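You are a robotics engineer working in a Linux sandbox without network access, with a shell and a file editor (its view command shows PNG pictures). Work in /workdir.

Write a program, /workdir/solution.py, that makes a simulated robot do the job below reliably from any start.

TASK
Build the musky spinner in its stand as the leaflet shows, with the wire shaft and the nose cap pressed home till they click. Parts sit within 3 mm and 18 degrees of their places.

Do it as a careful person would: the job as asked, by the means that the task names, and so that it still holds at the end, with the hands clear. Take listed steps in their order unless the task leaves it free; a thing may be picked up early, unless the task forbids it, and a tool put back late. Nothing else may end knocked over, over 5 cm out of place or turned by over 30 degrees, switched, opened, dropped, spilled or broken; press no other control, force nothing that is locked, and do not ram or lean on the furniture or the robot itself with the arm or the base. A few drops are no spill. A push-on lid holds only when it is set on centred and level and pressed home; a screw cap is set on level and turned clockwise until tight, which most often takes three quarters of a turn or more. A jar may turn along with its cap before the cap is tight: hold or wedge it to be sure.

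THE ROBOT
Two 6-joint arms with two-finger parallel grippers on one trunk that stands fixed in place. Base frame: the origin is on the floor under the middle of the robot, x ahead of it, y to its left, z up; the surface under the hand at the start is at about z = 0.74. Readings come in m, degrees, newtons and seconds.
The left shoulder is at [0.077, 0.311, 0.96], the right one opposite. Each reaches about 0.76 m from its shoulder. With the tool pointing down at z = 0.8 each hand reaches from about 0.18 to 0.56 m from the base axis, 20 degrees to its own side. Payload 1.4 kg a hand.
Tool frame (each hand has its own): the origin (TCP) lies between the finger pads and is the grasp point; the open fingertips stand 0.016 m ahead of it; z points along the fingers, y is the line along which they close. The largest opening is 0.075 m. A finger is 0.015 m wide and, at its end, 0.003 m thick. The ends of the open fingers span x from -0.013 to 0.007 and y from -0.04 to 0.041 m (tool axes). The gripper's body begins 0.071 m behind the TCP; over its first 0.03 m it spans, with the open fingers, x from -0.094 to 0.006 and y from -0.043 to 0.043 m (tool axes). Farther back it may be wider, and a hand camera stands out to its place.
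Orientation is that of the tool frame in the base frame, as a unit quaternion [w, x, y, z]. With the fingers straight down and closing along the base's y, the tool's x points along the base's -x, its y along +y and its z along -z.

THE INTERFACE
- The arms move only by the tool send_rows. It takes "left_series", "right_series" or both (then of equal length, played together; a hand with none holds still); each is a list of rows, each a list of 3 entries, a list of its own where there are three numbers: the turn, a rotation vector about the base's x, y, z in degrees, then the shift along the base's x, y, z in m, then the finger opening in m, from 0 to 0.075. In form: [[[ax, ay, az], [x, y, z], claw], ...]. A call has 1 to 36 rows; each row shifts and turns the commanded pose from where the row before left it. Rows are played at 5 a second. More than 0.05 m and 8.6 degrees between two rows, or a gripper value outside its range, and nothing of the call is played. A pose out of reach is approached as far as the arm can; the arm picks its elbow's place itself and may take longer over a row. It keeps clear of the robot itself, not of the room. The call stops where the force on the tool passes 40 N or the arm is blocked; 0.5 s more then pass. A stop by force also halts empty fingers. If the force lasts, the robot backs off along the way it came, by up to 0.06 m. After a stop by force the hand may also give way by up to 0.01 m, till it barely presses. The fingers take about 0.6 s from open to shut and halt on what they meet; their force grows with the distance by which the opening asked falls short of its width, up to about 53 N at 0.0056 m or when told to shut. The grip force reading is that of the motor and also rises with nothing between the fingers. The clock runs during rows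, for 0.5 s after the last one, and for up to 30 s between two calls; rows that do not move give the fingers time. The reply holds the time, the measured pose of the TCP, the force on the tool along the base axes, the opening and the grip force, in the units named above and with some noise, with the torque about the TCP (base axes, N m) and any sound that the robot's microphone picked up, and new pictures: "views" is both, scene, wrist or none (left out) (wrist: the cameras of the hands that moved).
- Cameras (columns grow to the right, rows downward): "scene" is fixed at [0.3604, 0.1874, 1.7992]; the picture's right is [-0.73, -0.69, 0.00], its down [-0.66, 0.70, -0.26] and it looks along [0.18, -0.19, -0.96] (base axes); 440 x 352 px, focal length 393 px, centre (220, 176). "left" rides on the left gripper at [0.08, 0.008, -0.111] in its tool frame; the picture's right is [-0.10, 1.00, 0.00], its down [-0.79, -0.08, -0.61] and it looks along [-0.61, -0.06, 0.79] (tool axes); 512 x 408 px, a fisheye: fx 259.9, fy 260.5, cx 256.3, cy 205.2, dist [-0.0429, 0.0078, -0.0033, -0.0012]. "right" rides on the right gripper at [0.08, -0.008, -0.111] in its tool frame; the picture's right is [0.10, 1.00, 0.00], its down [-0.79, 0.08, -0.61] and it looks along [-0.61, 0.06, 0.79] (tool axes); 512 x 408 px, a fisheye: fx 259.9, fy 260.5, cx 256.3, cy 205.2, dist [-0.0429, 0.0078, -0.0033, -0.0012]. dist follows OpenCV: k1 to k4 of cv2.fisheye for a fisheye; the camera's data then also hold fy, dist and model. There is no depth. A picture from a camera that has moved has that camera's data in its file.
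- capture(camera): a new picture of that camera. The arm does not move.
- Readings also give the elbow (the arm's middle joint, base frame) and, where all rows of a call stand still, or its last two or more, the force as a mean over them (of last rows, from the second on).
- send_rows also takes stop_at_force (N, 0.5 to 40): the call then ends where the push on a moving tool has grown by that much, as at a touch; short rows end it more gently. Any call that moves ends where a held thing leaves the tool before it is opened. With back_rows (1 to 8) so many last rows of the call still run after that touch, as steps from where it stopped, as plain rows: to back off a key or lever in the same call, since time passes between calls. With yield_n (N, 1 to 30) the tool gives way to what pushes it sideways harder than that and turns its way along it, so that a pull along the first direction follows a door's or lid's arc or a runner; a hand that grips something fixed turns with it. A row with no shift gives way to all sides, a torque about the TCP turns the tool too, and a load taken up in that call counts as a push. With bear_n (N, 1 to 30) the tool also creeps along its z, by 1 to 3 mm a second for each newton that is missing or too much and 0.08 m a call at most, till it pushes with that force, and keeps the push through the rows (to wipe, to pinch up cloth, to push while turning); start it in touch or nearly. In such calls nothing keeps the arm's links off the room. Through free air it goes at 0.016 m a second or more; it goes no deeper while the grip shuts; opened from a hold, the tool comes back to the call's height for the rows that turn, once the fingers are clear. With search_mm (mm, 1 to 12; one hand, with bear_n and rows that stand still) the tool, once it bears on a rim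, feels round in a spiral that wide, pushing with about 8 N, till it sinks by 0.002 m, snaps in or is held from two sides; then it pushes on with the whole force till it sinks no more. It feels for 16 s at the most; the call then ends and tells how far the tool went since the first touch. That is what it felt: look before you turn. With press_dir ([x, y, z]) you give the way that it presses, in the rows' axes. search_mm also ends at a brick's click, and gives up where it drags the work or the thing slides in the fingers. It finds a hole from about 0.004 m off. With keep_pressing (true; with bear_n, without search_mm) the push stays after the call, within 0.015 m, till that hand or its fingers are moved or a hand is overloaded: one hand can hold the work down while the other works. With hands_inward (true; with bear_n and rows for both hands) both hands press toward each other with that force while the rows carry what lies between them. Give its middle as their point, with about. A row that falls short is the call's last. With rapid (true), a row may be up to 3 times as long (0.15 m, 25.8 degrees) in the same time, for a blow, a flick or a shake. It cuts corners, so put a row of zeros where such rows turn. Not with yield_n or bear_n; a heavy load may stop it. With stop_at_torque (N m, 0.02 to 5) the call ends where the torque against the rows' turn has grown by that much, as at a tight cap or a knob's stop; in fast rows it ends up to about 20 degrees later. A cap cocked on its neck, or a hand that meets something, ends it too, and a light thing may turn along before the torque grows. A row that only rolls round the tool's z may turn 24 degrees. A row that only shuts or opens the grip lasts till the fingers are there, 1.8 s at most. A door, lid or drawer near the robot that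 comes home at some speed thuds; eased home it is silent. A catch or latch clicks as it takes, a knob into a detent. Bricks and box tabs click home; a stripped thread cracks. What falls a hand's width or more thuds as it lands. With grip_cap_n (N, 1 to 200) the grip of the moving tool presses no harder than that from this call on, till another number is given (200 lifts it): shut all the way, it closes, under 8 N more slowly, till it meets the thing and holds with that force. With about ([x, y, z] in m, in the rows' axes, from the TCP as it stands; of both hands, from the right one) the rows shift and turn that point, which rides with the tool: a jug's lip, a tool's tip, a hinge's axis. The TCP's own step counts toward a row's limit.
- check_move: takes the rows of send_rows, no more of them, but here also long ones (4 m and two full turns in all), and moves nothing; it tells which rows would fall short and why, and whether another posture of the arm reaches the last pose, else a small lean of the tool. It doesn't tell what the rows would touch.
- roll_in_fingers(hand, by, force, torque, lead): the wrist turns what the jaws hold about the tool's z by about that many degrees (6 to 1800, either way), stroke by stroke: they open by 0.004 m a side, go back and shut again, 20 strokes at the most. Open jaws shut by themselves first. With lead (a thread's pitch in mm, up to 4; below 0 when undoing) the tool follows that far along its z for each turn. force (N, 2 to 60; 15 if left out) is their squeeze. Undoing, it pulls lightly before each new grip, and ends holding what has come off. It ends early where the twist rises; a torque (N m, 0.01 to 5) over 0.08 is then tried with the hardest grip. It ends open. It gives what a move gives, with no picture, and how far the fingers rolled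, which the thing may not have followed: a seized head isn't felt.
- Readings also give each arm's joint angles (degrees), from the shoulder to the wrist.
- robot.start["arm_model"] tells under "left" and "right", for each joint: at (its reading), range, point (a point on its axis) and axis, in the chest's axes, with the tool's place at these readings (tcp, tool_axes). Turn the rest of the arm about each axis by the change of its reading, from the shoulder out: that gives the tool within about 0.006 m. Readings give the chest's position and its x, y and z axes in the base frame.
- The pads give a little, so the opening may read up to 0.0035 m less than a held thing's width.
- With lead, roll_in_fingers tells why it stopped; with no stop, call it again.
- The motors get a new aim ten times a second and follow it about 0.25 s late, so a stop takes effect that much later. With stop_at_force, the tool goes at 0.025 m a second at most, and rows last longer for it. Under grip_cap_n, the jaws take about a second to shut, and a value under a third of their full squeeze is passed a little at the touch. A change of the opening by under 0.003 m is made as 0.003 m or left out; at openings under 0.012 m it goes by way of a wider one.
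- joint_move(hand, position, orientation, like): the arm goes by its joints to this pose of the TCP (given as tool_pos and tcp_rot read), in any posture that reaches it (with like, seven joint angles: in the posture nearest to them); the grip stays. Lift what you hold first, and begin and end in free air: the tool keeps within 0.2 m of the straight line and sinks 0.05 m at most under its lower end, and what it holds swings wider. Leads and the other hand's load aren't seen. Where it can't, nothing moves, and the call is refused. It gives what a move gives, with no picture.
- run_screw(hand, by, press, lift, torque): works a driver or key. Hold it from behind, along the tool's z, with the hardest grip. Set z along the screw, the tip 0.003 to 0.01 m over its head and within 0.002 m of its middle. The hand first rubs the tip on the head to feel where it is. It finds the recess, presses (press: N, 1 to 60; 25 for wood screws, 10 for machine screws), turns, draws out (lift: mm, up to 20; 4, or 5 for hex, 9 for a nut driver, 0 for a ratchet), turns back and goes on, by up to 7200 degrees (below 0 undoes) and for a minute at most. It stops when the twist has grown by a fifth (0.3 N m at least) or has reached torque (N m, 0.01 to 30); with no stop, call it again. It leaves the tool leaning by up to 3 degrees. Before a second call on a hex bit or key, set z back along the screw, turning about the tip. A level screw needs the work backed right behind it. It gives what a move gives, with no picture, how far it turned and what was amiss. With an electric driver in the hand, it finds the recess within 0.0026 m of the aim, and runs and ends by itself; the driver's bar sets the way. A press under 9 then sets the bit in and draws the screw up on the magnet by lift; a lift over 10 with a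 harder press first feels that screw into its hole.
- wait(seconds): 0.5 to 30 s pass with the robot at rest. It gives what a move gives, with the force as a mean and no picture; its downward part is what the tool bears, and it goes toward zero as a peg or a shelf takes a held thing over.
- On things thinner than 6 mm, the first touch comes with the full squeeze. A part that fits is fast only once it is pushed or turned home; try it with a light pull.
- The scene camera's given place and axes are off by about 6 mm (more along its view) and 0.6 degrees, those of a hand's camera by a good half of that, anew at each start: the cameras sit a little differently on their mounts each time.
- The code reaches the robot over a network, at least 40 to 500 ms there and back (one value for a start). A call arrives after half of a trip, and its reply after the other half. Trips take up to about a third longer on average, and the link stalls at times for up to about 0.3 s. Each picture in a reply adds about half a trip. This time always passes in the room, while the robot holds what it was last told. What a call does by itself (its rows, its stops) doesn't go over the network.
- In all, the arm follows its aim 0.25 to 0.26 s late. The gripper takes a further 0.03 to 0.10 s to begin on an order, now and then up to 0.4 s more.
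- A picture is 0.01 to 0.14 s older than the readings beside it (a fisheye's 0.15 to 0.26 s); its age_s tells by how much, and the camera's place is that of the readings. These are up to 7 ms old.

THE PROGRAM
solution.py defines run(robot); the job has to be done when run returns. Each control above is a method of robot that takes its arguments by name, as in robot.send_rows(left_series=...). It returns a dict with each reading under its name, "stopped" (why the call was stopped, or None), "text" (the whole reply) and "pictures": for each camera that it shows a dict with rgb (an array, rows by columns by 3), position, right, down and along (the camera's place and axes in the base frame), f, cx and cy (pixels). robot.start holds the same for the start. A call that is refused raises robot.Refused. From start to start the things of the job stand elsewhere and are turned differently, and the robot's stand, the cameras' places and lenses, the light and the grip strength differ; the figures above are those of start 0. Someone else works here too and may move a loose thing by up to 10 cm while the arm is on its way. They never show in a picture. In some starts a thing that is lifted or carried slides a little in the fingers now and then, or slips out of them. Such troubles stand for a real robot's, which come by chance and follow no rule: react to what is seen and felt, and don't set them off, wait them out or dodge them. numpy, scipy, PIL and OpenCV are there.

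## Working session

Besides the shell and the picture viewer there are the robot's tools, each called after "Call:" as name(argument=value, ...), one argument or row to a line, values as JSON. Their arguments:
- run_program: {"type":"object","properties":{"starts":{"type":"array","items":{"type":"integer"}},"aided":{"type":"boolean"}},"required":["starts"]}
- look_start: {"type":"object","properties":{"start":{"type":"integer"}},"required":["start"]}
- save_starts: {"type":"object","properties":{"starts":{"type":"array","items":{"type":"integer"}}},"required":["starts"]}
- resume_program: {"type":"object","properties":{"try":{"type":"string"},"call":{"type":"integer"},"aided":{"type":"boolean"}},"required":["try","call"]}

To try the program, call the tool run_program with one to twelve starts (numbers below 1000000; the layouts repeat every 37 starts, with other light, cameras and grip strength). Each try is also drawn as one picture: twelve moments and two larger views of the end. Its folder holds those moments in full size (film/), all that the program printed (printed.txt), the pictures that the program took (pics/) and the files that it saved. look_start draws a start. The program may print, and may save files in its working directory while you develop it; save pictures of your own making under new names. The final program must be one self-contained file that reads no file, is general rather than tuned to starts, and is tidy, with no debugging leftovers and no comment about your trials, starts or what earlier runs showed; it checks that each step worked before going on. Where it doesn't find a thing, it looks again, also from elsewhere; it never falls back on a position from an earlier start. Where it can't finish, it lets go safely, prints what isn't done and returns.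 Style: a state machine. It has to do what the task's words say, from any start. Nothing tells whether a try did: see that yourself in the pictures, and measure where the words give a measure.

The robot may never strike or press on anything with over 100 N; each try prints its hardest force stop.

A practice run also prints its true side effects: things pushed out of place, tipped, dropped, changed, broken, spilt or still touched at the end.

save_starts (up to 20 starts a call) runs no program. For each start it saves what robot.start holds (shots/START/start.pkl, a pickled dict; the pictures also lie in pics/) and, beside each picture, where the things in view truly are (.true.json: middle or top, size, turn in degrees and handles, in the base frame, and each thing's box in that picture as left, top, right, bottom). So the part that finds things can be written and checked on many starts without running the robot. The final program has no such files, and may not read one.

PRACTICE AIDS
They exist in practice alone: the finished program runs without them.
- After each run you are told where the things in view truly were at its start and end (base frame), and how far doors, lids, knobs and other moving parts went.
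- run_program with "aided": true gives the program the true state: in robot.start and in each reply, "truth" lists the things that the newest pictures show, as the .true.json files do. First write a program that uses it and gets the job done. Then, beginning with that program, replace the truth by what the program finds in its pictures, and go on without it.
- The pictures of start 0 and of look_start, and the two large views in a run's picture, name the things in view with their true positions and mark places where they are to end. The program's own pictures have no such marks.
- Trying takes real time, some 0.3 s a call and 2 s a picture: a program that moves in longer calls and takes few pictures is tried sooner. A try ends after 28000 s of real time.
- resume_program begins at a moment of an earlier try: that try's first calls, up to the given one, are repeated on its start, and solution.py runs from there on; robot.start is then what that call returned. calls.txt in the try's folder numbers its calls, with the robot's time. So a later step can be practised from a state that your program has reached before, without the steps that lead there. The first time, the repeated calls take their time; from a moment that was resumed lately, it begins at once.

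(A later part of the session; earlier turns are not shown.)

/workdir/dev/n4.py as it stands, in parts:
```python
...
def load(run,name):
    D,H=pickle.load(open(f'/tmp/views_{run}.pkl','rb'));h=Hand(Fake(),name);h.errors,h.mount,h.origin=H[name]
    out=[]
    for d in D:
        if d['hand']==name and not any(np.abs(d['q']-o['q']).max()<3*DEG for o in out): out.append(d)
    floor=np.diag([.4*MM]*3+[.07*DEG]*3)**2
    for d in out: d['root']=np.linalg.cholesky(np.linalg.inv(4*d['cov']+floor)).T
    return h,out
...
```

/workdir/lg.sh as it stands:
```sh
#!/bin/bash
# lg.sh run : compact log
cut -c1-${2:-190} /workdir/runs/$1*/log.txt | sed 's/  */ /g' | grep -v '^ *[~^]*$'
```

Call:
run_program(
  starts=[16,90,60,61,62,63,64,66,67,69,70,72],
)

```text
start 16: the program ran to its end; ended at 1605 s after 654 calls; force stops 0; side effects: none; picture: runs/039_start16/film.png
truly, at the start (base frame, m): wire stand middle [0.481, -0.046, 0.78], turned 127.0 degrees; silicone skirt middle [0.394, 0.134, 0.773], turned -70.0 degrees; bullet weight middle [0.456, 0.099, 0.774], turned -88.0 degrees; glass bead middle [0.454, -0.161, 0.769], turned -88.0 degrees; brass body middle [0.473, 0.17, 0.776], turned -88.0 degrees; glass bead middle [0.457, -0.231, 0.769], turned -88.0 degrees; large twin spoon middle [0.406, -0.201, 0.775], turned -105.0 degrees; glass bead middle [0.524, -0.159, 0.769], turned -88.0 degrees; glass bead middle [0.527, -0.228, 0.769], turned -88.0 degrees; small twin spoon middle [0.732, -0.008, 0.753], turned -51.0 degrees; wire shaft middle [0.636, 0.1, 0.865], turned -88.0 degrees; nose cap middle [0.535, 0.112, 0.776], turned -88.0 degrees; teal t-shirt middle [0.526, 0.414, 0.779], its own corners (two of the hem, then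 the upper outer ends) [[0.521, 0.333, 0.746], [0.503, 0.409, 0.745], [0.624, 0.43, 0.745], [0.453, 0.353, 0.747]], the middle of its top edge [0.579, 0.505, 0.746], 17% lying open; shallow basket middle [0.536, 0.405, 0.78], turned 0.0 degrees; spinner kit board middle [0.55, -0.028, 0.77], turned -88.0 degrees; folded teal t-shirt middle [0.532, -0.452, 0.792], turned -90.0 degrees
truly, at the end (base frame, m): wire stand middle [0.434, 0.001, 0.78], turned 135.0 degrees; silicone skirt middle [0.434, 0.001, 0.847], turned -74.0 degrees; bullet weight middle [0.434, 0.001, 0.882], turned -71.0 degrees; glass bead middle [0.433, 0.001, 0.899], turned -26.0 degrees; brass body middle [0.433, 0.001, 0.918], turned -106.0 degrees; glass bead middle [0.434, 0.001, 0.937], turned -25.0 degrees; large twin spoon middle [0.433, 0.001, 0.932], turned -88.0 degrees; glass bead middle [0.433, 0.001, 0.964], turned -48.0 degrees; glass bead middle [0.433, 0.001, 0.976], turned -35.0 degrees; small twin spoon middle [0.434, 0.001, 0.977], turned -87.0 degrees; wire shaft middle [0.434, 0.001, 0.903], turned -112.0 degrees; nose cap middle [0.434, 0.001, 1.015], turned -89.0 degrees; teal t-shirt middle [0.526, 0.414, 0.779], its own corners (two of the hem, then the upper outer ends) [[0.521, 0.333, 0.746], [0.503, 0.409, 0.745], [0.624, 0.43, 0.745], [0.453, 0.353, 0.747]], the middle of its top edge [0.579, 0.505, 0.746], 17% lying open; folded teal t-shirt middle [0.532, -0.452, 0.792], turned -90.0 degrees; shallow basket middle [0.536, 0.405, 0.78], turned 0.0 degrees; folded teal t-shirt middle [0.536, -0.457, 0.771], turned -89.0 degrees
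choose: the large twin spoon is not where it was
fetch: something is in the way of the left hand
fetch: something is in the way of the left hand
The spinner is built.

start 90: the program ran to its end; ended at 1249 s after 587 calls; force stops 0; side effects: none; picture: runs/039_start90/film.png
truly, at the start (base frame, m): wire stand middle [0.481, -0.046, 0.78], turned 127.0 degrees; silicone skirt middle [0.394, 0.134, 0.773], turned -70.0 degrees; bullet weight middle [0.456, 0.099, 0.774], turned -88.0 degrees; glass bead middle [0.454, -0.161, 0.769], turned -88.0 degrees; brass body middle [0.473, 0.17, 0.776], turned -88.0 degrees; glass bead middle [0.457, -0.231, 0.769], turned -88.0 degrees; large twin spoon middle [0.406, -0.201, 0.775], turned -105.0 degrees; glass bead middle [0.524, -0.159, 0.769], turned -88.0 degrees; glass bead middle [0.527, -0.228, 0.769], turned -88.0 degrees; small twin spoon middle [0.732, -0.008, 0.753], turned -51.0 degrees; wire shaft middle [0.636, 0.1, 0.865], turned -88.0 degrees; nose cap middle [0.535, 0.112, 0.776], turned -88.0 degrees; teal t-shirt middle [0.526, 0.414, 0.779], its own corners (two of the hem, then the upper outer ends) [[0.521, 0.333, 0.746], [0.503, 0.409, 0.745], [0.624, 0.43, 0.745], [0.453, 0.353, 0.747]], the middle of its top edge [0.579, 0.505, 0.746], 17% lying open; shallow basket middle [0.536, 0.405, 0.78], turned 0.0 degrees; folded teal t-shirt middle [0.532, -0.452, 0.792], turned -90.0 degrees; folded teal t-shirt middle [0.536, -0.457, 0.771], turned -89.0 degrees
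truly, at the end (base frame, m): wire stand middle [0.435, 0.001, 0.78], turned 134.0 degrees; silicone skirt middle [0.435, 0.001, 0.847], turned -88.0 degrees; bullet weight middle [0.435, 0.001, 0.882], turned -71.0 degrees; glass bead middle [0.435, 0.0, 0.899], turned -26.0 degrees; brass body middle [0.435, 0.001, 0.918], turned -106.0 degrees; glass bead middle [0.435, 0.0, 0.937], turned -79.0 degrees; large twin spoon middle [0.435, 0.001, 0.932], turned -88.0 degrees; glass bead middle [0.435, 0.001, 0.964], turned -48.0 degrees; glass bead middle [0.435, 0.001, 0.976], turned -34.0 degrees; small twin spoon middle [0.435, 0.0, 0.977], turned -87.0 degrees; wire shaft middle [0.435, 0.001, 0.903], turned -110.0 degrees; nose cap middle [0.435, 0.001, 1.015], turned -89.0 degrees; teal t-shirt middle [0.526, 0.414, 0.779], its own corners (two of the hem, then the upper outer ends) [[0.521, 0.333, 0.746], [0.503, 0.409, 0.745], [0.624, 0.43, 0.745], [0.453, 0.353, 0.747]], the middle of its top edge [0.579, 0.505, 0.746], 17% lying open; folded teal t-shirt middle [0.532, -0.452, 0.792], turned -90.0 degrees; shallow basket middle [0.536, 0.405, 0.78], turned 0.0 degrees; folded teal t-shirt middle [0.536, -0.457, 0.771], turned -89.0 degrees
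choose: the large twin spoon is not where it was
The spinner is built.

start 60: the program ran to its end; ended at 1341 s after 564 calls; force stops 0; side effects: none; picture: runs/039_start60/film.png
truly, at the start (base frame, m): wire stand middle [0.484, 0.103, 0.78], turned 153.0 degrees; silicone skirt middle [0.307, 0.329, 0.773], turned -34.0 degrees; bullet weight middle [0.341, 0.262, 0.774], turned -90.0 degrees; glass bead middle [0.332, 0.002, 0.769], turned -90.0 degrees; brass body middle [0.361, 0.332, 0.776], turned -90.0 degrees; glass bead middle [0.333, -0.068, 0.769], turned -90.0 degrees; large twin spoon middle [0.544, -0.111, 0.763], turned -49.0 degrees; glass bead middle [0.402, 0.002, 0.769], turned -90.0 degrees; glass bead middle [0.403, -0.068, 0.769], turned -90.0 degrees; small twin spoon middle [0.554, 0.297, 0.76], turned -131.0 degrees; wire shaft middle [0.521, 0.258, 0.865], turned -90.0 degrees; nose cap middle [0.421, 0.272, 0.776], turned -90.0 degrees; spinner kit board middle [0.432, 0.132, 0.77], turned -90.0 degrees; folded teal t-shirt middle [0.432, -0.302, 0.792], turned -90.0 degrees; folded teal t-shirt middle [0.436, -0.307, 0.771], turned -89.0 degrees; folded teal t-shirt middle [0.439, -0.303, 0.75], turned -91.0 degrees
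truly, at the end (base frame, m): wire stand middle [0.381, 0.084, 0.78], turned 153.0 degrees; silicone skirt middle [0.381, 0.084, 0.847], turned -59.0 degrees; bullet weight middle [0.381, 0.084, 0.882], turned -108.0 degrees; glass bead middle [0.38, 0.084, 0.899], turned -79.0 degrees; brass body middle [0.38, 0.084, 0.918], turned 162.0 degrees; glass bead middle [0.381, 0.084, 0.937], turned -61.0 degrees; large twin spoon middle [0.381, 0.084, 0.932], turned 89.0 degrees; glass bead middle [0.38, 0.084, 0.964], turned -78.0 degrees; glass bead middle [0.381, 0.084, 0.976], turned -57.0 degrees; small twin spoon middle [0.381, 0.084, 0.977], turned 90.0 degrees; wire shaft middle [0.381, 0.084, 0.903], turned -120.0 degrees; nose cap middle [0.381, 0.084, 1.015], turned -80.0 degrees; folded teal t-shirt middle [0.432, -0.302, 0.792], turned -90.0 degrees; folded teal t-shirt middle [0.436, -0.307, 0.771], turned -89.0 degrees; folded teal t-shirt middle [0.439, -0.303, 0.75], turned -91.0 degrees; teal t-shirt middle [0.426, 0.564, 0.779], its own corners (two of the hem, then the upper outer ends) [[0.421, 0.483, 0.746], [0.403, 0.559, 0.745], [0.524, 0.58, 0.745], [0.353, 0.503, 0.747]], the middle of its top edge [0.479, 0.655, 0.746], 17% lying open
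The spinner is built.

start 61: the program ran to its end; ended at 1374 s after 584 calls; force stops 0; side effects: none; picture: runs/039_start61/film.png
truly, at the start (base frame, m): wire stand middle [0.431, 0.125, 0.78], turned 81.0 degrees; silicone skirt middle [0.442, 0.38, 0.773], turned -123.0 degrees; bullet weight middle [0.398, 0.259, 0.774], turned -90.0 degrees; glass bead middle [0.389, -0.001, 0.769], turned -90.0 degrees; brass body middle [0.418, 0.329, 0.776], turned -90.0 degrees; glass bead middle [0.389, -0.071, 0.769], turned -90.0 degrees; large twin spoon middle [0.537, -0.092, 0.775], turned 29.0 degrees; glass bead middle [0.459, -0.001, 0.769], turned -90.0 degrees; glass bead middle [0.459, -0.071, 0.769], turned -90.0 degrees; small twin spoon middle [0.596, 0.083, 0.76], turned 134.0 degrees; wire shaft middle [0.578, 0.254, 0.865], turned -90.0 degrees; nose cap middle [0.478, 0.269, 0.776], turned -90.0 degrees; folded teal t-shirt middle [0.482, -0.302, 0.792], turned -90.0 degrees; folded teal t-shirt middle [0.486, -0.307, 0.771], turned -89.0 degrees; folded teal t-shirt middle [0.489, -0.303, 0.75], turned -91.0 degrees; teal t-shirt middle [0.476, 0.564, 0.779], its own corners (two of the hem, then the upper outer ends) [[0.471, 0.483, 0.746], [0.453, 0.559, 0.745], [0.574, 0.58, 0.745], [0.403, 0.503, 0.747]], the middle of its top edge [0.529, 0.655, 0.746], 17% lying open
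truly, at the end (base frame, m): wire stand middle [0.39, 0.083, 0.78], turned 81.0 degrees; silicone skirt middle [0.39, 0.083, 0.847], turned -163.0 degrees; bullet weight middle [0.391, 0.083, 0.882], turned -100.0 degrees; glass bead middle [0.39, 0.083, 0.899], turned -66.0 degrees; brass body middle [0.39, 0.083, 0.918], turned -98.0 degrees; glass bead middle [0.39, 0.083, 0.937], turned -41.0 degrees; large twin spoon middle [0.39, 0.083, 0.932], turned -90.0 degrees; glass bead middle [0.39, 0.083, 0.964], turned -63.0 degrees; glass bead middle [0.39, 0.084, 0.976], turned -51.0 degrees; small twin spoon middle [0.39, 0.083, 0.977], turned -88.0 degrees; wire shaft middle [0.39, 0.083, 0.903], turned 169.0 degrees; nose cap middle [0.39, 0.083, 1.015], turned -88.0 degrees; folded teal t-shirt middle [0.482, -0.302, 0.792], turned -90.0 degrees; folded teal t-shirt middle [0.486, -0.307, 0.771], turned -89.0 degrees; folded teal t-shirt middle [0.489, -0.303, 0.75], turned -91.0 degrees; teal t-shirt middle [0.476, 0.564, 0.779], its own corners (two of the hem, then the upper outer ends) [[0.471, 0.483, 0.746], [0.453, 0.559, 0.745], [0.574, 0.58, 0.745], [0.403, 0.503, 0.747]], the middle of its top edge [0.529, 0.655, 0.746], 17% lying open
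fetch: the left arm cannot reach
fetch: the left arm cannot reach
The spinner is built.

start 62: the program ran to its end; ended at 1421 s after 613 calls; force stops 0; side effects: none; picture: runs/039_start62/film.png
truly, at the start (base frame, m): wire stand middle [0.364, 0.142, 0.78], turned 16.0 degrees; silicone skirt middle [0.272, 0.355, 0.773], turned -160.0 degrees; bullet weight middle [0.303, 0.253, 0.774], turned -90.0 degrees; glass bead middle [0.294, -0.007, 0.769], turned -90.0 degrees; brass body middle [0.323, 0.323, 0.776], turned -90.0 degrees; glass bead middle [0.295, -0.077, 0.769], turned -90.0 degrees; large twin spoon middle [0.56, -0.088, 0.759], turned -178.0 degrees; glass bead middle [0.364, -0.007, 0.769], turned -90.0 degrees; glass bead middle [0.365, -0.077, 0.769], turned -90.0 degrees; small twin spoon middle [0.476, 0.174, 0.76], turned -120.0 degrees; wire shaft middle [0.483, 0.249, 0.865], turned -90.0 degrees; nose cap middle [0.383, 0.263, 0.776], turned -90.0 degrees; spinner kit board middle [0.394, 0.123, 0.77], turned -90.0 degrees; folded teal t-shirt middle [0.382, -0.302, 0.792], turned -90.0 degrees; folded teal t-shirt middle [0.386, -0.307, 0.771], turned -89.0 degrees; folded teal t-shirt middle [0.389, -0.303, 0.75], turned -91.0 degrees
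truly, at the end (base frame, m): wire stand middle [0.387, 0.069, 0.78], turned 18.0 degrees; silicone skirt middle [0.386, 0.069, 0.847], turned 89.0 degrees; bullet weight middle [0.387, 0.069, 0.882], turned -108.0 degrees; glass bead middle [0.387, 0.069, 0.899], turned -50.0 degrees; brass body middle [0.387, 0.068, 0.918], turned 172.0 degrees; glass bead middle [0.387, 0.069, 0.937], turned -52.0 degrees; large twin spoon middle [0.386, 0.069, 0.932], turned -89.0 degrees; glass bead middle [0.387, 0.069, 0.964], turned -67.0 degrees; glass bead middle [0.386, 0.068, 0.976], turned -71.0 degrees; small twin spoon middle [0.387, 0.068, 0.977], turned 91.0 degrees; wire shaft middle [0.387, 0.069, 0.903], turned -121.0 degrees; nose cap middle [0.387, 0.069, 1.015], turned -81.0 degrees; folded teal t-shirt middle [0.382, -0.302, 0.792], turned -90.0 degrees; folded teal t-shirt middle [0.386, -0.307, 0.771], turned -89.0 degrees; folded teal t-shirt middle [0.389, -0.303, 0.75], turned -91.0 degrees; teal t-shirt middle [0.376, 0.564, 0.779], its own corners (two of the hem, then the upper outer ends) [[0.371, 0.483, 0.746], [0.353, 0.559, 0.745], [0.474, 0.58, 0.745], [0.303, 0.503, 0.747]], the middle of its top edge [0.429, 0.655, 0.746], 17% lying open
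fetch: something is in the way of the right hand
fetch: something is in the way of the right hand
The spinner is built.

start 63: the program ran to its end; ended at 1846 s after 700 calls; force stops 0; side effects: none; picture: runs/039_start63/film.png
truly, at the start (base frame, m): wire stand middle [0.504, 0.058, 0.78], turned -113.0 degrees; silicone skirt middle [0.525, 0.334, 0.773], turned -160.0 degrees; bullet weight middle [0.433, 0.221, 0.774], turned -90.0 degrees; glass bead middle [0.423, -0.039, 0.769], turned -90.0 degrees; brass body middle [0.453, 0.291, 0.776], turned -90.0 degrees; glass bead middle [0.423, -0.109, 0.769], turned -90.0 degrees; large twin spoon middle [0.546, -0.099, 0.775], turned 112.0 degrees; glass bead middle [0.493, -0.039, 0.769], turned -90.0 degrees; glass bead middle [0.493, -0.109, 0.769], turned -90.0 degrees; small twin spoon middle [0.597, 0.098, 0.76], turned 139.0 degrees; wire shaft middle [0.613, 0.216, 0.865], turned -90.0 degrees; nose cap middle [0.513, 0.231, 0.776], turned -90.0 degrees; teal t-shirt middle [0.526, 0.514, 0.779], its own corners (two of the hem, then the upper outer ends) [[0.521, 0.433, 0.746], [0.503, 0.509, 0.745], [0.624, 0.53, 0.745], [0.453, 0.453, 0.747]], the middle of its top edge [0.579, 0.605, 0.746], 17% lying open; folded teal t-shirt middle [0.532, -0.352, 0.792], turned -90.0 degrees; shallow basket middle [0.536, 0.505, 0.78], turned 0.0 degrees; spinner kit board middle [0.523, 0.091, 0.77], turned -90.0 degrees
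truly, at the end (base frame, m): wire stand middle [0.407, 0.046, 0.78], turned -108.0 degrees; silicone skirt middle [0.406, 0.046, 0.847], turned 161.0 degrees; bullet weight middle [0.407, 0.045, 0.882], turned -97.0 degrees; glass bead middle [0.407, 0.046, 0.899], turned -59.0 degrees; brass body middle [0.406, 0.046, 0.918], turned -153.0 degrees; glass bead middle [0.407, 0.046, 0.937], turned -29.0 degrees; large twin spoon middle [0.406, 0.046, 0.932], turned -90.0 degrees; glass bead middle [0.407, 0.045, 0.964], turned -63.0 degrees; glass bead middle [0.407, 0.046, 0.976], turned -17.0 degrees; small twin spoon middle [0.407, 0.045, 0.977], turned -88.0 degrees; wire shaft middle [0.407, 0.046, 0.903], turned 176.0 degrees; nose cap middle [0.407, 0.046, 1.015], turned -92.0 degrees; folded teal t-shirt middle [0.532, -0.352, 0.792], turned -90.0 degrees; folded teal t-shirt middle [0.536, -0.357, 0.771], turned -89.0 degrees; folded teal t-shirt middle [0.539, -0.353, 0.75], turned -91.0 degrees; teal t-shirt middle [0.526, 0.514, 0.779], its own corners (two of the hem, then the upper outer ends) [[0.521, 0.433, 0.746], [0.503, 0.509, 0.745], [0.624, 0.53, 0.745], [0.453, 0.453, 0.747]], the middle of its top edge [0.579, 0.605, 0.746], 17% lying open
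fetch: stopped in row 9 (left hand): the held thing left the tool; the commanded pose is now the measured one
fetch: something is in the way of the left hand
The spinner is built.

start 64: the program ran to its end; ended at 1264 s after 575 calls; force stops 0; side effects: none; picture: runs/039_start64/film.png
truly, at the start (base frame, m): wire stand middle [0.39, 0.129, 0.78], turned 126.0 degrees; silicone skirt middle [0.622, 0.381, 0.773], turned -157.0 degrees; bullet weight middle [0.4, 0.27, 0.774], turned -92.0 degrees; glass bead middle [0.38, 0.011, 0.769], turned -92.0 degrees; brass body middle [0.422, 0.34, 0.776], turned -92.0 degrees; glass bead middle [0.377, -0.059, 0.769], turned -92.0 degrees; large twin spoon middle [0.618, -0.056, 0.775], turned 98.0 degrees; glass bead middle [0.45, 0.008, 0.769], turned -92.0 degrees; glass bead middle [0.447, -0.062, 0.769], turned -92.0 degrees; small twin spoon middle [0.519, 0.043, 0.76], turned -176.0 degrees; wire shaft middle [0.579, 0.259, 0.865], turned -92.0 degrees; nose cap middle [0.48, 0.277, 0.776], turned -92.0 degrees; teal t-shirt middle [0.476, 0.564, 0.779], its own corners (two of the hem, then the upper outer ends) [[0.471, 0.483, 0.746], [0.453, 0.559, 0.745], [0.574, 0.581, 0.745], [0.403, 0.503, 0.747]], the middle of its top edge [0.529, 0.656, 0.746], 17% lying open; shallow basket middle [0.486, 0.555, 0.78], turned 0.0 degrees; folded teal t-shirt middle [0.482, -0.302, 0.792], turned -90.0 degrees; spinner kit board middle [0.485, 0.137, 0.77], turned -92.0 degrees
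truly, at the end (base frame, m): wire stand middle [0.377, 0.097, 0.78], turned 126.0 degrees; silicone skirt middle [0.377, 0.097, 0.847], turned 170.0 degrees; bullet weight middle [0.377, 0.096, 0.882], turned -160.0 degrees; glass bead middle [0.377, 0.097, 0.899], turned -67.0 degrees; brass body middle [0.377, 0.097, 0.918], turned -172.0 degrees; glass bead middle [0.377, 0.096, 0.937], turned -71.0 degrees; large twin spoon middle [0.377, 0.097, 0.932], turned -92.0 degrees; glass bead middle [0.378, 0.097, 0.964], turned -78.0 degrees; glass bead middle [0.378, 0.097, 0.976], turned -55.0 degrees; small twin spoon middle [0.377, 0.097, 0.977], turned 88.0 degrees; wire shaft middle [0.377, 0.097, 0.903], turned -122.0 degrees; nose cap middle [0.377, 0.097, 1.015], turned -83.0 degrees; folded teal t-shirt middle [0.482, -0.302, 0.792], turned -90.0 degrees; folded teal t-shirt middle [0.487, -0.307, 0.771], turned -89.0 degrees; folded teal t-shirt middle [0.489, -0.303, 0.75], turned -91.0 degrees; teal t-shirt middle [0.476, 0.564, 0.779], its own corners (two of the hem, then the upper outer ends) [[0.471, 0.483, 0.746], [0.453, 0.559, 0.745], [0.574, 0.581, 0.745], [0.403, 0.503, 0.747]], the middle of its top edge [0.529, 0.656, 0.746], 17% lying open
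fetch: the large twin spoon is not between the fingers
The spinner is built.

start 66: the program ran to its end; ended at 1306 s after 574 calls; force stops 0; side effects: none; picture: runs/039_start66/film.png
truly, at the start (base frame, m): wire stand middle [0.415, 0.147, 0.78], turned -152.0 degrees; silicone skirt middle [0.649, 0.36, 0.773], turned 23.0 degrees; bullet weight middle [0.391, 0.264, 0.774], turned -91.0 degrees; glass bead middle [0.376, 0.004, 0.769], turned -91.0 degrees; brass body middle [0.412, 0.334, 0.776], turned -91.0 degrees; glass bead middle [0.374, -0.066, 0.769], turned -91.0 degrees; large twin spoon middle [0.483, -0.131, 0.775], turned -165.0 degrees; glass bead middle [0.446, 0.003, 0.769], turned -91.0 degrees; glass bead middle [0.444, -0.067, 0.769], turned -91.0 degrees; small twin spoon middle [0.528, 0.127, 0.76], turned -101.0 degrees; wire shaft middle [0.571, 0.256, 0.865], turned -91.0 degrees; nose cap middle [0.471, 0.273, 0.776], turned -91.0 degrees; teal t-shirt middle [0.476, 0.564, 0.779], its own corners (two of the hem, then the upper outer ends) [[0.471, 0.483, 0.746], [0.453, 0.559, 0.745], [0.574, 0.581, 0.745], [0.403, 0.503, 0.747]], the middle of its top edge [0.529, 0.656, 0.746], 17% lying open; folded teal t-shirt middle [0.482, -0.302, 0.792], turned -90.0 degrees; shallow basket middle [0.486, 0.555, 0.78], turned 0.0 degrees; folded teal t-shirt middle [0.487, -0.307, 0.771], turned -89.0 degrees
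truly, at the end (base frame, m): wire stand middle [0.403, 0.077, 0.78], turned -153.0 degrees; silicone skirt middle [0.402, 0.077, 0.847], turned -10.0 degrees; bullet weight middle [0.403, 0.078, 0.882], turned -108.0 degrees; glass bead middle [0.403, 0.078, 0.899], turned -68.0 degrees; brass body middle [0.402, 0.077, 0.918], turned -97.0 degrees; glass bead middle [0.403, 0.077, 0.937], turned -59.0 degrees; large twin spoon middle [0.403, 0.077, 0.932], turned 89.0 degrees; glass bead middle [0.403, 0.077, 0.964], turned -92.0 degrees; glass bead middle [0.403, 0.077, 0.976], turned -63.0 degrees; small twin spoon middle [0.403, 0.077, 0.977], turned 90.0 degrees; wire shaft middle [0.403, 0.077, 0.903], turned -114.0 degrees; nose cap middle [0.403, 0.077, 1.015], turned -92.0 degrees; folded teal t-shirt middle [0.482, -0.302, 0.792], turned -90.0 degrees; folded teal t-shirt middle [0.487, -0.307, 0.771], turned -89.0 degrees; folded teal t-shirt middle [0.489, -0.303, 0.75], turned -91.0 degrees; teal t-shirt middle [0.476, 0.564, 0.779], its own corners (two of the hem, then the upper outer ends) [[0.471, 0.483, 0.746], [0.453, 0.559, 0.745], [0.574, 0.581, 0.745], [0.403, 0.503, 0.747]], the middle of its top edge [0.529, 0.656, 0.746], 17% lying open
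fetch: something is in the way of the left hand
align: the stand does not show where it should
The spinner is built.

start 67: the program ran to its end; ended at 1184 s after 503 calls; force stops 0; side effects: none; picture: runs/039_start67/film.png
truly, at the start (base frame, m): wire stand middle [0.347, 0.127, 0.78], turned -83.0 degrees; silicone skirt middle [0.514, 0.316, 0.773], turned -22.0 degrees; bullet weight middle [0.359, 0.253, 0.774], turned -90.0 degrees; glass bead middle [0.347, -0.007, 0.769], turned -90.0 degrees; brass body middle [0.379, 0.323, 0.776], turned -90.0 degrees; glass bead middle [0.347, -0.077, 0.769], turned -90.0 degrees; large twin spoon middle [0.495, -0.097, 0.775], turned 143.0 degrees; glass bead middle [0.417, -0.007, 0.769], turned -90.0 degrees; glass bead middle [0.417, -0.077, 0.769], turned -90.0 degrees; small twin spoon middle [0.5, 0.196, 0.76], turned -169.0 degrees; wire shaft middle [0.539, 0.247, 0.865], turned -90.0 degrees; nose cap middle [0.439, 0.263, 0.776], turned -90.0 degrees; spinner kit board middle [0.448, 0.123, 0.77], turned -90.0 degrees; folded teal t-shirt middle [0.432, -0.302, 0.792], turned -90.0 degrees; folded teal t-shirt middle [0.437, -0.307, 0.771], turned -89.0 degrees; folded teal t-shirt middle [0.439, -0.303, 0.75], turned -91.0 degrees
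truly, at the end (base frame, m): wire stand middle [0.391, 0.07, 0.78], turned -72.0 degrees; silicone skirt middle [0.391, 0.069, 0.847], turned -55.0 degrees; bullet weight middle [0.392, 0.07, 0.882], turned -108.0 degrees; glass bead middle [0.391, 0.069, 0.899], turned -81.0 degrees; brass body middle [0.391, 0.069, 0.918], turned 170.0 degrees; glass bead middle [0.392, 0.069, 0.937], turned -81.0 degrees; large twin spoon middle [0.392, 0.069, 0.932], turned 90.0 degrees; glass bead middle [0.391, 0.069, 0.964], turned -79.0 degrees; glass bead middle [0.392, 0.069, 0.976], turned -64.0 degrees; small twin spoon middle [0.391, 0.069, 0.977], turned 90.0 degrees; wire shaft middle [0.391, 0.07, 0.903], turned -122.0 degrees; nose cap middle [0.391, 0.07, 1.015], turned -85.0 degrees; folded teal t-shirt middle [0.432, -0.302, 0.792], turned -90.0 degrees; folded teal t-shirt middle [0.437, -0.307, 0.771], turned -89.0 degrees; folded teal t-shirt middle [0.439, -0.303, 0.75], turned -91.0 degrees; teal t-shirt middle [0.426, 0.564, 0.779], its own corners (two of the hem, then the upper outer ends) [[0.421, 0.483, 0.746], [0.403, 0.559, 0.745], [0.524, 0.581, 0.745], [0.353, 0.503, 0.747]], the middle of its top edge [0.479, 0.656, 0.746], 17% lying open
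The spinner is built.

start 69: the program ran to its end; ended at 1256 s after 553 calls; force stops 0; side effects: none; picture: runs/039_start69/film.png
truly, at the start (base frame, m): wire stand middle [0.315, 0.152, 0.78], turned -85.0 degrees; silicone skirt middle [0.408, 0.329, 0.773], turned 138.0 degrees; bullet weight middle [0.305, 0.248, 0.774], turned -88.0 degrees; glass bead middle [0.302, -0.012, 0.769], turned -88.0 degrees; brass body middle [0.323, 0.319, 0.776], turned -88.0 degrees; glass bead middle [0.304, -0.082, 0.769], turned -88.0 degrees; large twin spoon middle [0.485, -0.129, 0.775], turned 21.0 degrees; glass bead middle [0.372, -0.01, 0.769], turned -88.0 degrees; glass bead middle [0.374, -0.08, 0.769], turned -88.0 degrees; small twin spoon middle [0.527, 0.012, 0.76], turned -82.0 degrees; wire shaft middle [0.485, 0.248, 0.865], turned -88.0 degrees; nose cap middle [0.385, 0.26, 0.776], turned -88.0 degrees; spinner kit board middle [0.399, 0.121, 0.77], turned -88.0 degrees; folded teal t-shirt middle [0.382, -0.302, 0.792], turned -90.0 degrees; folded teal t-shirt middle [0.386, -0.307, 0.771], turned -89.0 degrees; folded teal t-shirt middle [0.389, -0.303, 0.75], turned -91.0 degrees
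truly, at the end (base frame, m): wire stand middle [0.389, 0.064, 0.78], turned -84.0 degrees; silicone skirt middle [0.389, 0.064, 0.847], turned 121.0 degrees; bullet weight middle [0.389, 0.064, 0.882], turned -108.0 degrees; glass bead middle [0.39, 0.065, 0.899], turned -39.0 degrees; brass body middle [0.39, 0.064, 0.918], turned 164.0 degrees; glass bead middle [0.39, 0.065, 0.937], turned -51.0 degrees; large twin spoon middle [0.39, 0.064, 0.932], turned -88.0 degrees; glass bead middle [0.389, 0.064, 0.964], turned -67.0 degrees; glass bead middle [0.39, 0.064, 0.976], turned -69.0 degrees; small twin spoon middle [0.39, 0.064, 0.977], turned 92.0 degrees; wire shaft middle [0.389, 0.064, 0.903], turned -107.0 degrees; nose cap middle [0.389, 0.064, 1.015], turned -99.0 degrees; folded teal t-shirt middle [0.382, -0.302, 0.792], turned -90.0 degrees; folded teal t-shirt middle [0.386, -0.307, 0.771], turned -89.0 degrees; folded teal t-shirt middle [0.389, -0.303, 0.75], turned -91.0 degrees; teal t-shirt middle [0.376, 0.564, 0.779], its own corners (two of the hem, then the upper outer ends) [[0.371, 0.483, 0.746], [0.353, 0.559, 0.745], [0.474, 0.58, 0.745], [0.303, 0.503, 0.747]], the middle of its top edge [0.429, 0.655, 0.746], 17% lying open
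The spinner is built.

start 70: the program ran to its end; ended at 1335 s after 553 calls; force stops 0; side effects: none; picture: runs/039_start70/film.png
truly, at the start (base frame, m): wire stand middle [0.339, 0.113, 0.78], turned -45.0 degrees; silicone skirt middle [0.553, 0.379, 0.773], turned -152.0 degrees; bullet weight middle [0.353, 0.247, 0.774], turned -90.0 degrees; glass bead middle [0.344, -0.013, 0.769], turned -90.0 degrees; brass body middle [0.373, 0.317, 0.776], turned -90.0 degrees; glass bead middle [0.345, -0.083, 0.769], turned -90.0 degrees; large twin spoon middle [0.536, -0.128, 0.775], turned 165.0 degrees; glass bead middle [0.414, -0.013, 0.769], turned -90.0 degrees; glass bead middle [0.415, -0.083, 0.769], turned -90.0 degrees; small twin spoon middle [0.598, 0.023, 0.76], turned 149.0 degrees; wire shaft middle [0.533, 0.243, 0.865], turned -90.0 degrees; nose cap middle [0.433, 0.257, 0.776], turned -90.0 degrees; folded teal t-shirt middle [0.432, -0.302, 0.792], turned -90.0 degrees; folded teal t-shirt middle [0.436, -0.307, 0.771], turned -89.0 degrees; folded teal t-shirt middle [0.439, -0.303, 0.75], turned -91.0 degrees; spinner kit board middle [0.444, 0.117, 0.77], turned -90.0 degrees
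truly, at the end (base frame, m): wire stand middle [0.386, 0.061, 0.78], turned -44.0 degrees; silicone skirt middle [0.386, 0.061, 0.847], turned 165.0 degrees; bullet weight middle [0.386, 0.061, 0.882], turned -108.0 degrees; glass bead middle [0.386, 0.061, 0.899], turned -91.0 degrees; brass body middle [0.387, 0.061, 0.918], turned 180.0 degrees; glass bead middle [0.386, 0.061, 0.937], turned -81.0 degrees; large twin spoon middle [0.386, 0.061, 0.932], turned -89.0 degrees; glass bead middle [0.386, 0.06, 0.964], turned -94.0 degrees; glass bead middle [0.386, 0.061, 0.976], turned -40.0 degrees; small twin spoon middle [0.386, 0.061, 0.977], turned 92.0 degrees; wire shaft middle [0.386, 0.061, 0.903], turned -122.0 degrees; nose cap middle [0.386, 0.061, 1.015], turned -96.0 degrees; folded teal t-shirt middle [0.432, -0.302, 0.792], turned -90.0 degrees; folded teal t-shirt middle [0.436, -0.307, 0.771], turned -89.0 degrees; folded teal t-shirt middle [0.439, -0.303, 0.75], turned -91.0 degrees; teal t-shirt middle [0.426, 0.564, 0.779], its own corners (two of the hem, then the upper outer ends) [[0.421, 0.483, 0.746], [0.403, 0.559, 0.745], [0.524, 0.58, 0.745], [0.353, 0.503, 0.747]], the middle of its top edge [0.479, 0.655, 0.746], 17% lying open
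The spinner is built.

start 72: the program ran to its end; ended at 1312 s after 571 calls; force stops 0; side effects: none; picture: runs/039_start72/film.png
truly, at the start (base frame, m): wire stand middle [0.459, 0.056, 0.78], turned -128.0 degrees; silicone skirt middle [0.692, 0.317, 0.773], turned 71.0 degrees; bullet weight middle [0.464, 0.21, 0.774], turned -93.0 degrees; glass bead middle [0.441, -0.049, 0.769], turned -93.0 degrees; brass body middle [0.487, 0.279, 0.776], turned -93.0 degrees; glass bead middle [0.438, -0.119, 0.769], turned -93.0 degrees; large twin spoon middle [0.683, -0.144, 0.775], turned -56.0 degrees; glass bead middle [0.511, -0.052, 0.769], turned -93.0 degrees; glass bead middle [0.507, -0.122, 0.769], turned -93.0 degrees; small twin spoon middle [0.602, 0.122, 0.76], turned 39.0 degrees; wire shaft middle [0.644, 0.196, 0.865], turned -93.0 degrees; nose cap middle [0.544, 0.216, 0.776], turned -93.0 degrees; teal t-shirt middle [0.526, 0.514, 0.779], its own corners (two of the hem, then the upper outer ends) [[0.521, 0.433, 0.746], [0.503, 0.509, 0.745], [0.624, 0.53, 0.745], [0.453, 0.453, 0.747]], the middle of its top edge [0.579, 0.605, 0.746], 17% lying open; shallow basket middle [0.536, 0.505, 0.78], turned 0.0 degrees; spinner kit board middle [0.547, 0.076, 0.77], turned -93.0 degrees; folded teal t-shirt middle [0.532, -0.352, 0.792], turned -90.0 degrees
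truly, at the end (base frame, m): wire stand middle [0.427, 0.036, 0.78], turned -135.0 degrees; silicone skirt middle [0.427, 0.035, 0.847], turned 34.0 degrees; bullet weight middle [0.427, 0.036, 0.882], turned -85.0 degrees; glass bead middle [0.427, 0.035, 0.899], turned -64.0 degrees; brass body middle [0.428, 0.035, 0.918], turned -146.0 degrees; glass bead middle [0.428, 0.035, 0.937], turned -43.0 degrees; large twin spoon middle [0.427, 0.035, 0.932], turned 88.0 degrees; glass bead middle [0.427, 0.035, 0.964], turned -77.0 degrees; glass bead middle [0.428, 0.036, 0.976], turned -54.0 degrees; small twin spoon middle [0.427, 0.036, 0.977], turned -90.0 degrees; wire shaft middle [0.427, 0.036, 0.903], turned -105.0 degrees; nose cap middle [0.427, 0.036, 1.015], turned -86.0 degrees; folded teal t-shirt middle [0.532, -0.352, 0.792], turned -90.0 degrees; folded teal t-shirt middle [0.536, -0.357, 0.771], turned -89.0 degrees; folded teal t-shirt middle [0.539, -0.353, 0.75], turned -91.0 degrees; teal t-shirt middle [0.526, 0.514, 0.779], its own corners (two of the hem, then the upper outer ends) [[0.521, 0.433, 0.746], [0.503, 0.509, 0.745], [0.624, 0.53, 0.745], [0.453, 0.453, 0.747]], the middle of its top edge [0.579, 0.605, 0.746], 17% lying open
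The spinner is built.
```

```bash
cd /workdir; for s in 16 62 63 66 61 64; do echo "== $s"; ./lg.sh 039_start$s 150 | grep -v "every row" | grep -B5 -A3 TROUBLE | grep -v "^--" | grep -vE "\] t=.* (arrange|choose|recover)"; done
```

```text
== 16
[327] t=772 cpu=100 check green bead 
 [329] check 1.00(16)/1.00(20) [ 0.04 -0.18 0.09 0.14 0.03 0. ] yaw 10
 [334] search large twin spoon 0.28 2 [-158.51 -190.34 32.49] tilt 47
 [334] measure large twin spoon 0.13(145)/0.60(136) [-170.29 -194.19 44.05] tilt 47 [-0.22 -1.54 -0.5 -1.92 -1.54 2.45]
 [334] TROUBLE the large twin spoon is not where it was
[334] t=791 cpu=108 find large twin spoon 
 [340] search large twin spoon 0.80 2 [ -85.8 -169.07 15.75] tilt 110
[476] t=1134 cpu=162 fetch small twin spoon left SHIFT lean 146 cost 7.3 q [ 29. 70. 55. -2. 109. 32.]
 [479] register 114 [0.46 0.52 0.31] part 0.66(97) [-0. 0.43 -0.11]
 [479] register 112 [0.5 0.73 0.26] part 0.67(97) [-0.01 0.43 -0.13]
 [482] register 115 [-0.25 -0.56 0.22] part 0.63(107) [ 0.02 0.18 -0.22]
 [482] register 121 [-0.34 -1.18 0.34] part 0.60(108) [-0. 0.3 -0.25]
 [487] TROUBLE something is in the way of the left hand
[487] t=1175 cpu=164 find small twin spoon 
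[492] t=1190 cpu=181 fetch small twin spoon left SHIFT lean 146 cost 9.1 q [ 28. 69. 57. -4. 105. 29.]
 [495] register 133 [0.05 0.25 0.37] part 0.59(93) [ 0.08 0.24 -0.15]
 [495] register 131 [0.09 0.38 0.33] part 0.60(93) [ 0.08 0.25 -0.13]
 [498] register 109 [ 0.1 -0.6 0.31] part 0.60(108) [-0.02 0.14 -0.09]
 [498] register 122 [-0.02 -1.03 0.38] part 0.66(109) [ 0. 0.33 -0.1 ]
 [503] TROUBLE something is in the way of the left hand
[503] t=1230 cpu=183 reorient small twin spoon 
[511] t=1249 cpu=190 find small twin spoon 
== 62
 [119] measure skirt 0.68(88)/0.85(95) [-120.36 231.61 -0.29] tilt 1 [ 0.49 -0.23 -0.08 0.28 -0.3 -0. ]
[119] t=310 cpu=54 fetch skirt right lean 57 cost 1.3 q [72. 60. 68. -7. 90. 3.]
 [122] register 207 [0.92 0.45 0.73] part 0.92(95) [-0.19 0.21 -0.04]
 [122] register 209 [0.96 0.42 0.77] part 0.92(95) [-0.19 0.21 -0.04]
 [131] TROUBLE something is in the way of the right hand
[131] t=337 cpu=56 find skirt 
[136] t=356 cpu=59 fetch skirt right lean 57 cost 2.2 q [ 65. 65. 56. 4. 59. -19.]
 [140] register 144 [1.05 0.78 0.48] part 0.92(84) [ 0.3 0.19 -0.07]
 [140] register 145 [1.03 0.81 0.44] part 0.92(84) [ 0.31 0.2 -0.07]
 [142] register 129 [-0.13 0.1 0.32] part 0.90(93) [ 0.2 0.36 -0.06]
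 [142] register 129 [-0.13 0.1 0.32] part 0.90(93) [ 0.2 0.36 -0.06]
 [146] TROUBLE something is in the way of the right hand
[146] t=386 cpu=64 reorient skirt 
[156] t=411 cpu=75 find skirt 
== 63
 [55] measure stand 0.87(183)/0.72(176) [-19.21 -32.93 0.04] tilt 0 [0.42 0.01 0.04 0.29 0.38 0. ]
[55] t=226 cpu=71 fetch stand left SHIFT lean 30 cost 0.6 q [29. 35. 94. 19. 92. 9.]
 [58] register 299 [ 0.28 -0.12 0.18] part 0.79(179) [ 0.25 -0.29 0.02]
 [58] register 300 [ 0.31 -0.13 0.23] part 0.78(179) [ 0.28 -0.3 0.03]
 [67] TEXT stopped in row 9 (left hand): the held thing left the tool; the commanded pose is now the measured one
 [68] TROUBLE stopped in row 9 (left hand): the held thing left the tool; the commanded pose is now the measured one
[71] t=265 cpu=72 find stand 
 [76] search stand 0.89 2 [-30.9 -26.05 46.32] tilt 1
[568] t=1503 cpu=232 fetch small twin spoon left SHIFT lean 68 cost 2.6 q [ 26. 56. 67. 24. 111. 36.]
 [570] register 127 [-0.16 -0.25 0.95] part 0.65(119) [-0.06 -0.45 -0.4 ]
 [570] register 124 [-0.04 -0.47 1.12] part 0.70(120) [-0.01 -0.36 -0.31]
 [572] register 132 [ 0.09 -0.05 0.33] part 0.66(136) [-0.14 -0.25 -0.33]
 [572] register 132 [ 0.09 -0.05 0.33] part 0.66(136) [-0.14 -0.25 -0.33]
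 [576] TROUBLE something is in the way of the left hand
[576] t=1535 cpu=233 find small twin spoon 
== 66
[308] t=695 cpu=121 fetch large twin spoon left SHIFT lean 95 cost 2.7 q [ 49. 61. 50. 50. 86. -61.]
 [310] register 144 [-0.28 0.63 0.53] part 0.66(138) [-0.72 -0.07 0.06]
 [310] register 142 [-0.54 0.52 0.67] part 0.65(139) [-0.17 0.21 -0.17]
 [313] register 170 [-0.11 0.3 -0.34] part 0.64(158) [-0.22 0.39 -0.16]
 [313] register 170 [-0.11 0.3 -0.34] part 0.64(158) [-0.22 0.39 -0.16]
 [318] TROUBLE something is in the way of the left hand
[318] t=729 cpu=123 find large twin spoon 
 [352] register 118 [-1.24 -0.37 -0.5 ] part 0.64(184) [-0.03 -0.01 -0.29]
 [359] held 0.86(175) [ 0.83 0.08 0.53 -0.61 0.31 0.31] opening 10.8
[359] t=854 cpu=143 offer large twin spoon 
[368] t=885 cpu=145 align large twin spoon 
 [370] obs: no stand
 [370] TROUBLE the stand does not show where it should
 [375] measure stand 0.91(290)/0.94(295) [-74.43 -56.6 -0.25] tilt 0 [ 0.23 -0.27 -0.25 -0.08 0.03 0. ]
[375] t=900 cpu=147 offer large twin spoon 
== 61
 [325] measure large twin spoon 0.91(139)/0.73(141) [ 48.64 -134.74 10.58] tilt 109 [ 1.55 -0.24 -0.35 1.12 -0.96 -0.1 ]
[325] t=746 cpu=118 fetch large twin spoon left lean 82 cost 4.3 q [18. 75. 36. 65. 62. 97.]
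 [328] register 166 [ 0.07 0.83 -0.83] part 0.79(155) [0.41 0.07 0.09]
 [328] register 167 [-0.02 0.99 -0.83] part 0.82(154) [ 0.59 -0.11 -0.04]
 [329] TROUBLE the left arm cannot reach
[329] t=765 cpu=120 find large twin spoon 
 [335] measure large twin spoon 0.84(137)/0.81(140) [ 49.13 -134.54 9.99] tilt 110 [ 0.58 0.31 -0.94 0.21 0.34 0.08]
[335] t=785 cpu=122 fetch large twin spoon left lean 82 cost 6.4 q [18. 76. 35. 65. 62. 97.]
 [338] register 170 [ 0.08 0.9 -0.98] part 0.83(156) [-0.14 -0.25 0.1 ]
 [338] register 174 [ 0.06 1.17 -0.96] part 0.83(156) [ 0.03 -0.43 -0.08]
 [339] TROUBLE the left arm cannot reach
[339] t=804 cpu=125 reorient large twin spoon 
[347] t=821 cpu=134 find large twin spoon 
== 64
 [53] measure large twin spoon 0.83(138)/0.86(108) [ 141.05 -188.21 35.55] tilt 1 [-0.17 -0.27 0.02 0.04 -0.98 -0.03]
[53] t=185 cpu=50 fetch large twin spoon right SHIFT lean 58 cost 1.2 q [ 25. 45. 100. -23. 97. 5.]
 [55] register 87 [ 1.45 -0.01 0.27] part 0.83(127) [-0.1 0.25 0.23]
 [55] register 169 [ 2.21 -1.3 0.23] part 0.92(126) [0. 0.05 0.14]
 [63] TROUBLE the large twin spoon is not between the fingers
[67] t=211 cpu=51 find large twin spoon 
 [72] search large twin spoon 0.77 2 [ 106.63 -186.8 16.11] tilt 107
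```

```bash
cd /workdir/dev && cat > q30.py <<'EOF'
import pickle,sys,numpy as np
np.set_printoptions(precision=1,suppress=True,linewidth=200)
for a in sys.argv[1:]:
    run,h,lo,hi=a.split(':');f=open(f'/workdir/runs/{run}/rec.pkl','rb');print('==',a);last=None
    while True:
        try: name,kw,r=pickle.load(f)
        except EOFError: break
        if int(lo)<=r['n']<=int(hi) and h+'_tool_pos' in r and name!='check_move':
            p=np.array(r[h+'_tool_pos'])*1e3;rows=kw.get(h+'_series',[])
            cmd=np.sum([x[1] for x in rows],0)*1e3 if rows else 0
            print(r['n'],name[:4],len(rows),'cmd',cmd,'moved',p-last if last is not None else p,'F',r[h+'_wrist_force'],np.delete(r[h+'_joint angles'],2),[l[:60] for l in r['text'].split('\n') if 'reach' in l or 'stopp' in l]);last=p
EOF
python q30.py 039_start62:right:122:131 039_start62:right:140:146 039_start16:left:479:487 039_start63:left:570:576 039_start66:left:310:318
```

```text
== 039_start62:right:122:131
122 send 32 cmd [-114.1  344.3  -46. ] moved [260.7 330.3 830.7] F [-1.1, -2.8, 1.6] [72.2 59.3 68.9 -7.6 90.2  3.2] []
123 send 5 cmd [-3.9 11.8 -6.5] moved [-3.5 14.5 -1.9] F [0.8, 4.2, -1.2] [72.9 62.3 64.2 -7.2 90.4  3.3] []
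124 send 2 cmd [-0.2 -1.2 -2.3] moved [-1.  -0.7 -1.4] F [-0.8, -1.7, 1.5] [73.  62.4 64.2 -6.9 90.5  3.3] []
125 send 1 cmd [ 0.6 -0.9 -1.5] moved [0.  0.1 0. ] F [0.9, 1.3, 0.9] [73.  62.4 64.3 -7.  90.5  3.3] []
126 send 4 cmd [ 3.5  6.9 -5.1] moved [ 2.3  7.5 -7.2] F [-3.5, -7.0, 1.6] [73.  65.3 60.  -5.6 90.5  3.3] []
127 send 2 cmd [ 3.2  4.6 -3.4] moved [ 1.7  3.9 -4.4] F [-2.1, -4.0, 0.9] [72.9 67.2 57.  -4.1 90.5  3.3] []
128 send 1 cmd [1.5 0.1 1.3] moved [1.5 0.8 1.8] F [-1.6, -3.8, 0.7] [72.8 67.3 56.2 -3.5 90.4  3.3] []
129 send 1 cmd [ 1.5 -0.9  0.6] moved [ 0.5 -1.9 -4.2] F [0.9, 3.1, -0.8] [72.7 67.3 57.3 -4.4 90.4  3.3] []
130 send 3 cmd [-2.1  0.7 -1.7] moved [-0.8  0.4 -0.1] F [0.0, 1.1, 0.7] [72.8 67.3 57.3 -4.4 90.5  3.3] []
131 send 8 cmd [ -9.5 -23.3  17.7] moved [ -8.  -23.2  13.2] F [0.2, 2.7, -0.1] [72.9 59.6 69.3 -8.3 90.5  3.3] []
== 039_start62:right:140:146
140 send 1 cmd [0. 0. 0.] moved [275.7 327.7 831.8] F [-0.6, -2.0, 1.0] [ 64.8  65.2  56.    4.   59.2 -19.3] []
141 send 6 cmd [-7.7 12.2 -7.3] moved [-6.1 12.3 -5.6] F [-1.3, -3.0, 0.4] [ 65.8  68.2  51.7   4.5  60.1 -18.7] []
142 send 9 cmd [-2.3  7.9 -5.1] moved [-1.4  9.1 -3.6] F [-1.1, -2.3, -0.1] [ 66.3  71.2  46.7   6.3  60.5 -18.4] []
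143 send 3 cmd [-2.6  5.2 -5.3] moved [-1.4  5.5 -4.6] F [2.2, 6.6, -1.8] [ 66.7  74.2  41.2   9.3  60.7 -18.4] []
144 send 1 cmd [-1.   0.4  3.6] moved [-1.3 -1.2 -5.2] F [0.8, 2.8, -0.1] [ 66.7  74.2  42.4   8.1  60.4 -18.3] []
145 send 3 cmd [ 3.3 -0.5 -3.8] moved [0.8 0.5 2.5] F [-3.5, -9.3, 1.6] [ 66.6  74.4  41.6   8.7  60.4 -18.3] []
146 send 8 cmd [  6.9 -24.5  20. ] moved [  3.8 -24.5  12.2] F [1.8, 3.0, -0.8] [ 65.3  65.7  55.9   4.   59.6 -19. ] []
== 039_start16:left:479:487
479 send 17 cmd [  55.7  -76.1 -116.8] moved [672.1  -2.1 796.6] F [0.4, 0.8, 0.5] [ 28.9  69.8  55.5  -2.2 108.7  31.5] []
480 send 6 cmd [14.4  0.5 -5.8] moved [13.1 -1.7 -7. ] F [-6.3, 2.8, 1.2] [ 28.5  74.6  47.5   0.7 108.6  31.4] []
481 send 2 cmd [1.5 3.2 0.1] moved [1.5 2.1 0.1] F [0.6, -0.4, -0.2] [ 28.2  74.7  47.3   0.8 108.2  31.5] []
482 send 8 cmd [ 7.4 -0.3 -4.7] moved [ 7.2 -1.7 -3.7] F [-3.1, 2.2, 1.1] [ 28.   78.5  40.1   4.6 108.2  31.6] []
483 send 3 cmd [ 6.7  1.8 -4.5] moved [ 6.9  3.  -5.8] F [-4.8, 2.0, 0.7] [ 27.5  81.1  36.5   4.9 107.8  31.3] []
484 send 1 cmd [ 0.  -0.9  3.8] moved [ 0.2 -0.1 -0.7] F [1.5, 0.3, 0.2] [ 27.4  81.   37.    4.4 107.6  31.2] []
485 send 1 cmd [-0.4 -0.9  1.5] moved [-2.9  1.6 -3.7] F [-6.1, 2.9, 1.1] [ 27.5  80.1  39.5   2.9 107.6  30.8] []
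486 send 3 cmd [-1.8  1.8 -6.7] moved [-0.1 -0.3  0.6] F [0.7, 0.5, 0.8] [ 27.5  80.1  39.2   3.3 107.6  30.8] []
487 send 8 cmd [-25.3   1.8  18.4] moved [-24.8   4.6  13. ] F [7.8, -3.3, -2.3] [ 28.2  69.9  57.   -3.7 108.1  31.1] []
== 039_start63:left:570:576
570 send 29 cmd [  4.2 -24.5 -32.7] moved [592.1  82.  800.7] F [0.3, -0.1, 0.0] [ 25.9  56.5  66.6  24.9 111.1  35.3] []
571 send 5 cmd [ 10.1  -0.6 -10.2] moved [  8.2  -0.7 -11.5] F [-4.0, 2.2, 0.8] [ 25.9  59.7  63.3  25.1 112.4  35.9] []
572 send 9 cmd [ 6.6  3.9 -7.1] moved [ 7.3  0.7 -6.6] F [-0.9, 1.0, 1.1] [ 25.5  61.8  60.9  24.9 112.4  35.9] []
573 send 3 cmd [ 3.   4.7 -5.4] moved [ 4.3  6.2 -6.6] F [2.5, -1.2, 0.2] [ 24.6  62.1  62.2  22.3 111.3  33.8] []
574 send 1 cmd [ 0.5 -1.   3.5] moved [-1.8  0.7 -3.1] F [-1.1, 0.6, -0.1] [ 24.5  62.   63.1  21.6 110.8  33.7] []
575 send 3 cmd [-1.3  0.8 -4.6] moved [-0.1  0.2 -0.9] F [1.7, -1.5, -0.5] [ 24.5  62.   63.3  21.3 110.8  33.7] []
576 send 8 cmd [-19.1  -5.4  23.7] moved [-18.   -5.3  19.1] F [1.7, -0.8, 0.9] [ 25.8  56.7  68.8  21.8 111.2  34.7] []
== 039_start66:left:310:318
310 send 23 cmd [ -5.6  19.7 -46.2] moved [ 444.7 -105.   816.7] F [-1.3, 2.2, -0.2] [ 49.4  61.6  49.5  50.7  86.5 -61. ] []
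311 send 6 cmd [  0.4  -6.6 -14.2] moved [  0.1  -8.4 -11.1] F [-0.4, 0.7, 0.2] [ 50.4  62.9  49.9  47.7  88.4 -59.8] []
312 send 2 cmd [-0.2  1.5 -1.1] moved [-0.2  2.  -3.4] F [0.5, -1.4, -0.6] [ 50.4  63.5  49.4  48.3  88.7 -59.9] []
313 send 8 cmd [ 2.  -2.6 -8. ] moved [ 1.  -2.7 -8.2] F [-2.2, 1.9, 0.0] [ 50.5  65.3  47.8  48.3  88.7 -59.9] []
314 send 3 cmd [ 2.8  1.  -6.7] moved [ 2.  -0.5 -6.5] F [-2.1, 3.3, -0.1] [ 50.1  67.9  43.8  50.8  87.5 -60.5] []
315 send 1 cmd [2.  1.5 0.1] moved [ 3.1  2.3 -0.7] F [-2.8, 3.0, 0.4] [ 49.5  69.   41.6  52.4  87.  -60.7] []
316 send 1 cmd [-0.5 -1.   2.4] moved [-1.6  0.9 -2.6] F [2.7, -2.5, -0.4] [ 49.6  68.9  42.3  52.1  87.  -60.9] []
317 send 3 cmd [-1.5  1.5 -3.9] moved [-0.4 -0.3 -0.8] F [1.3, -2.1, -0.2] [ 49.7  69.   42.4  52.   87.  -60.8] []
318 send 8 cmd [-3.3  7.4 29.6] moved [-4.7  8.2 26.8] F [2.4, -5.1, 0.4] [ 49.5  64.3  45.5  53.9  87.  -60.9] []
```

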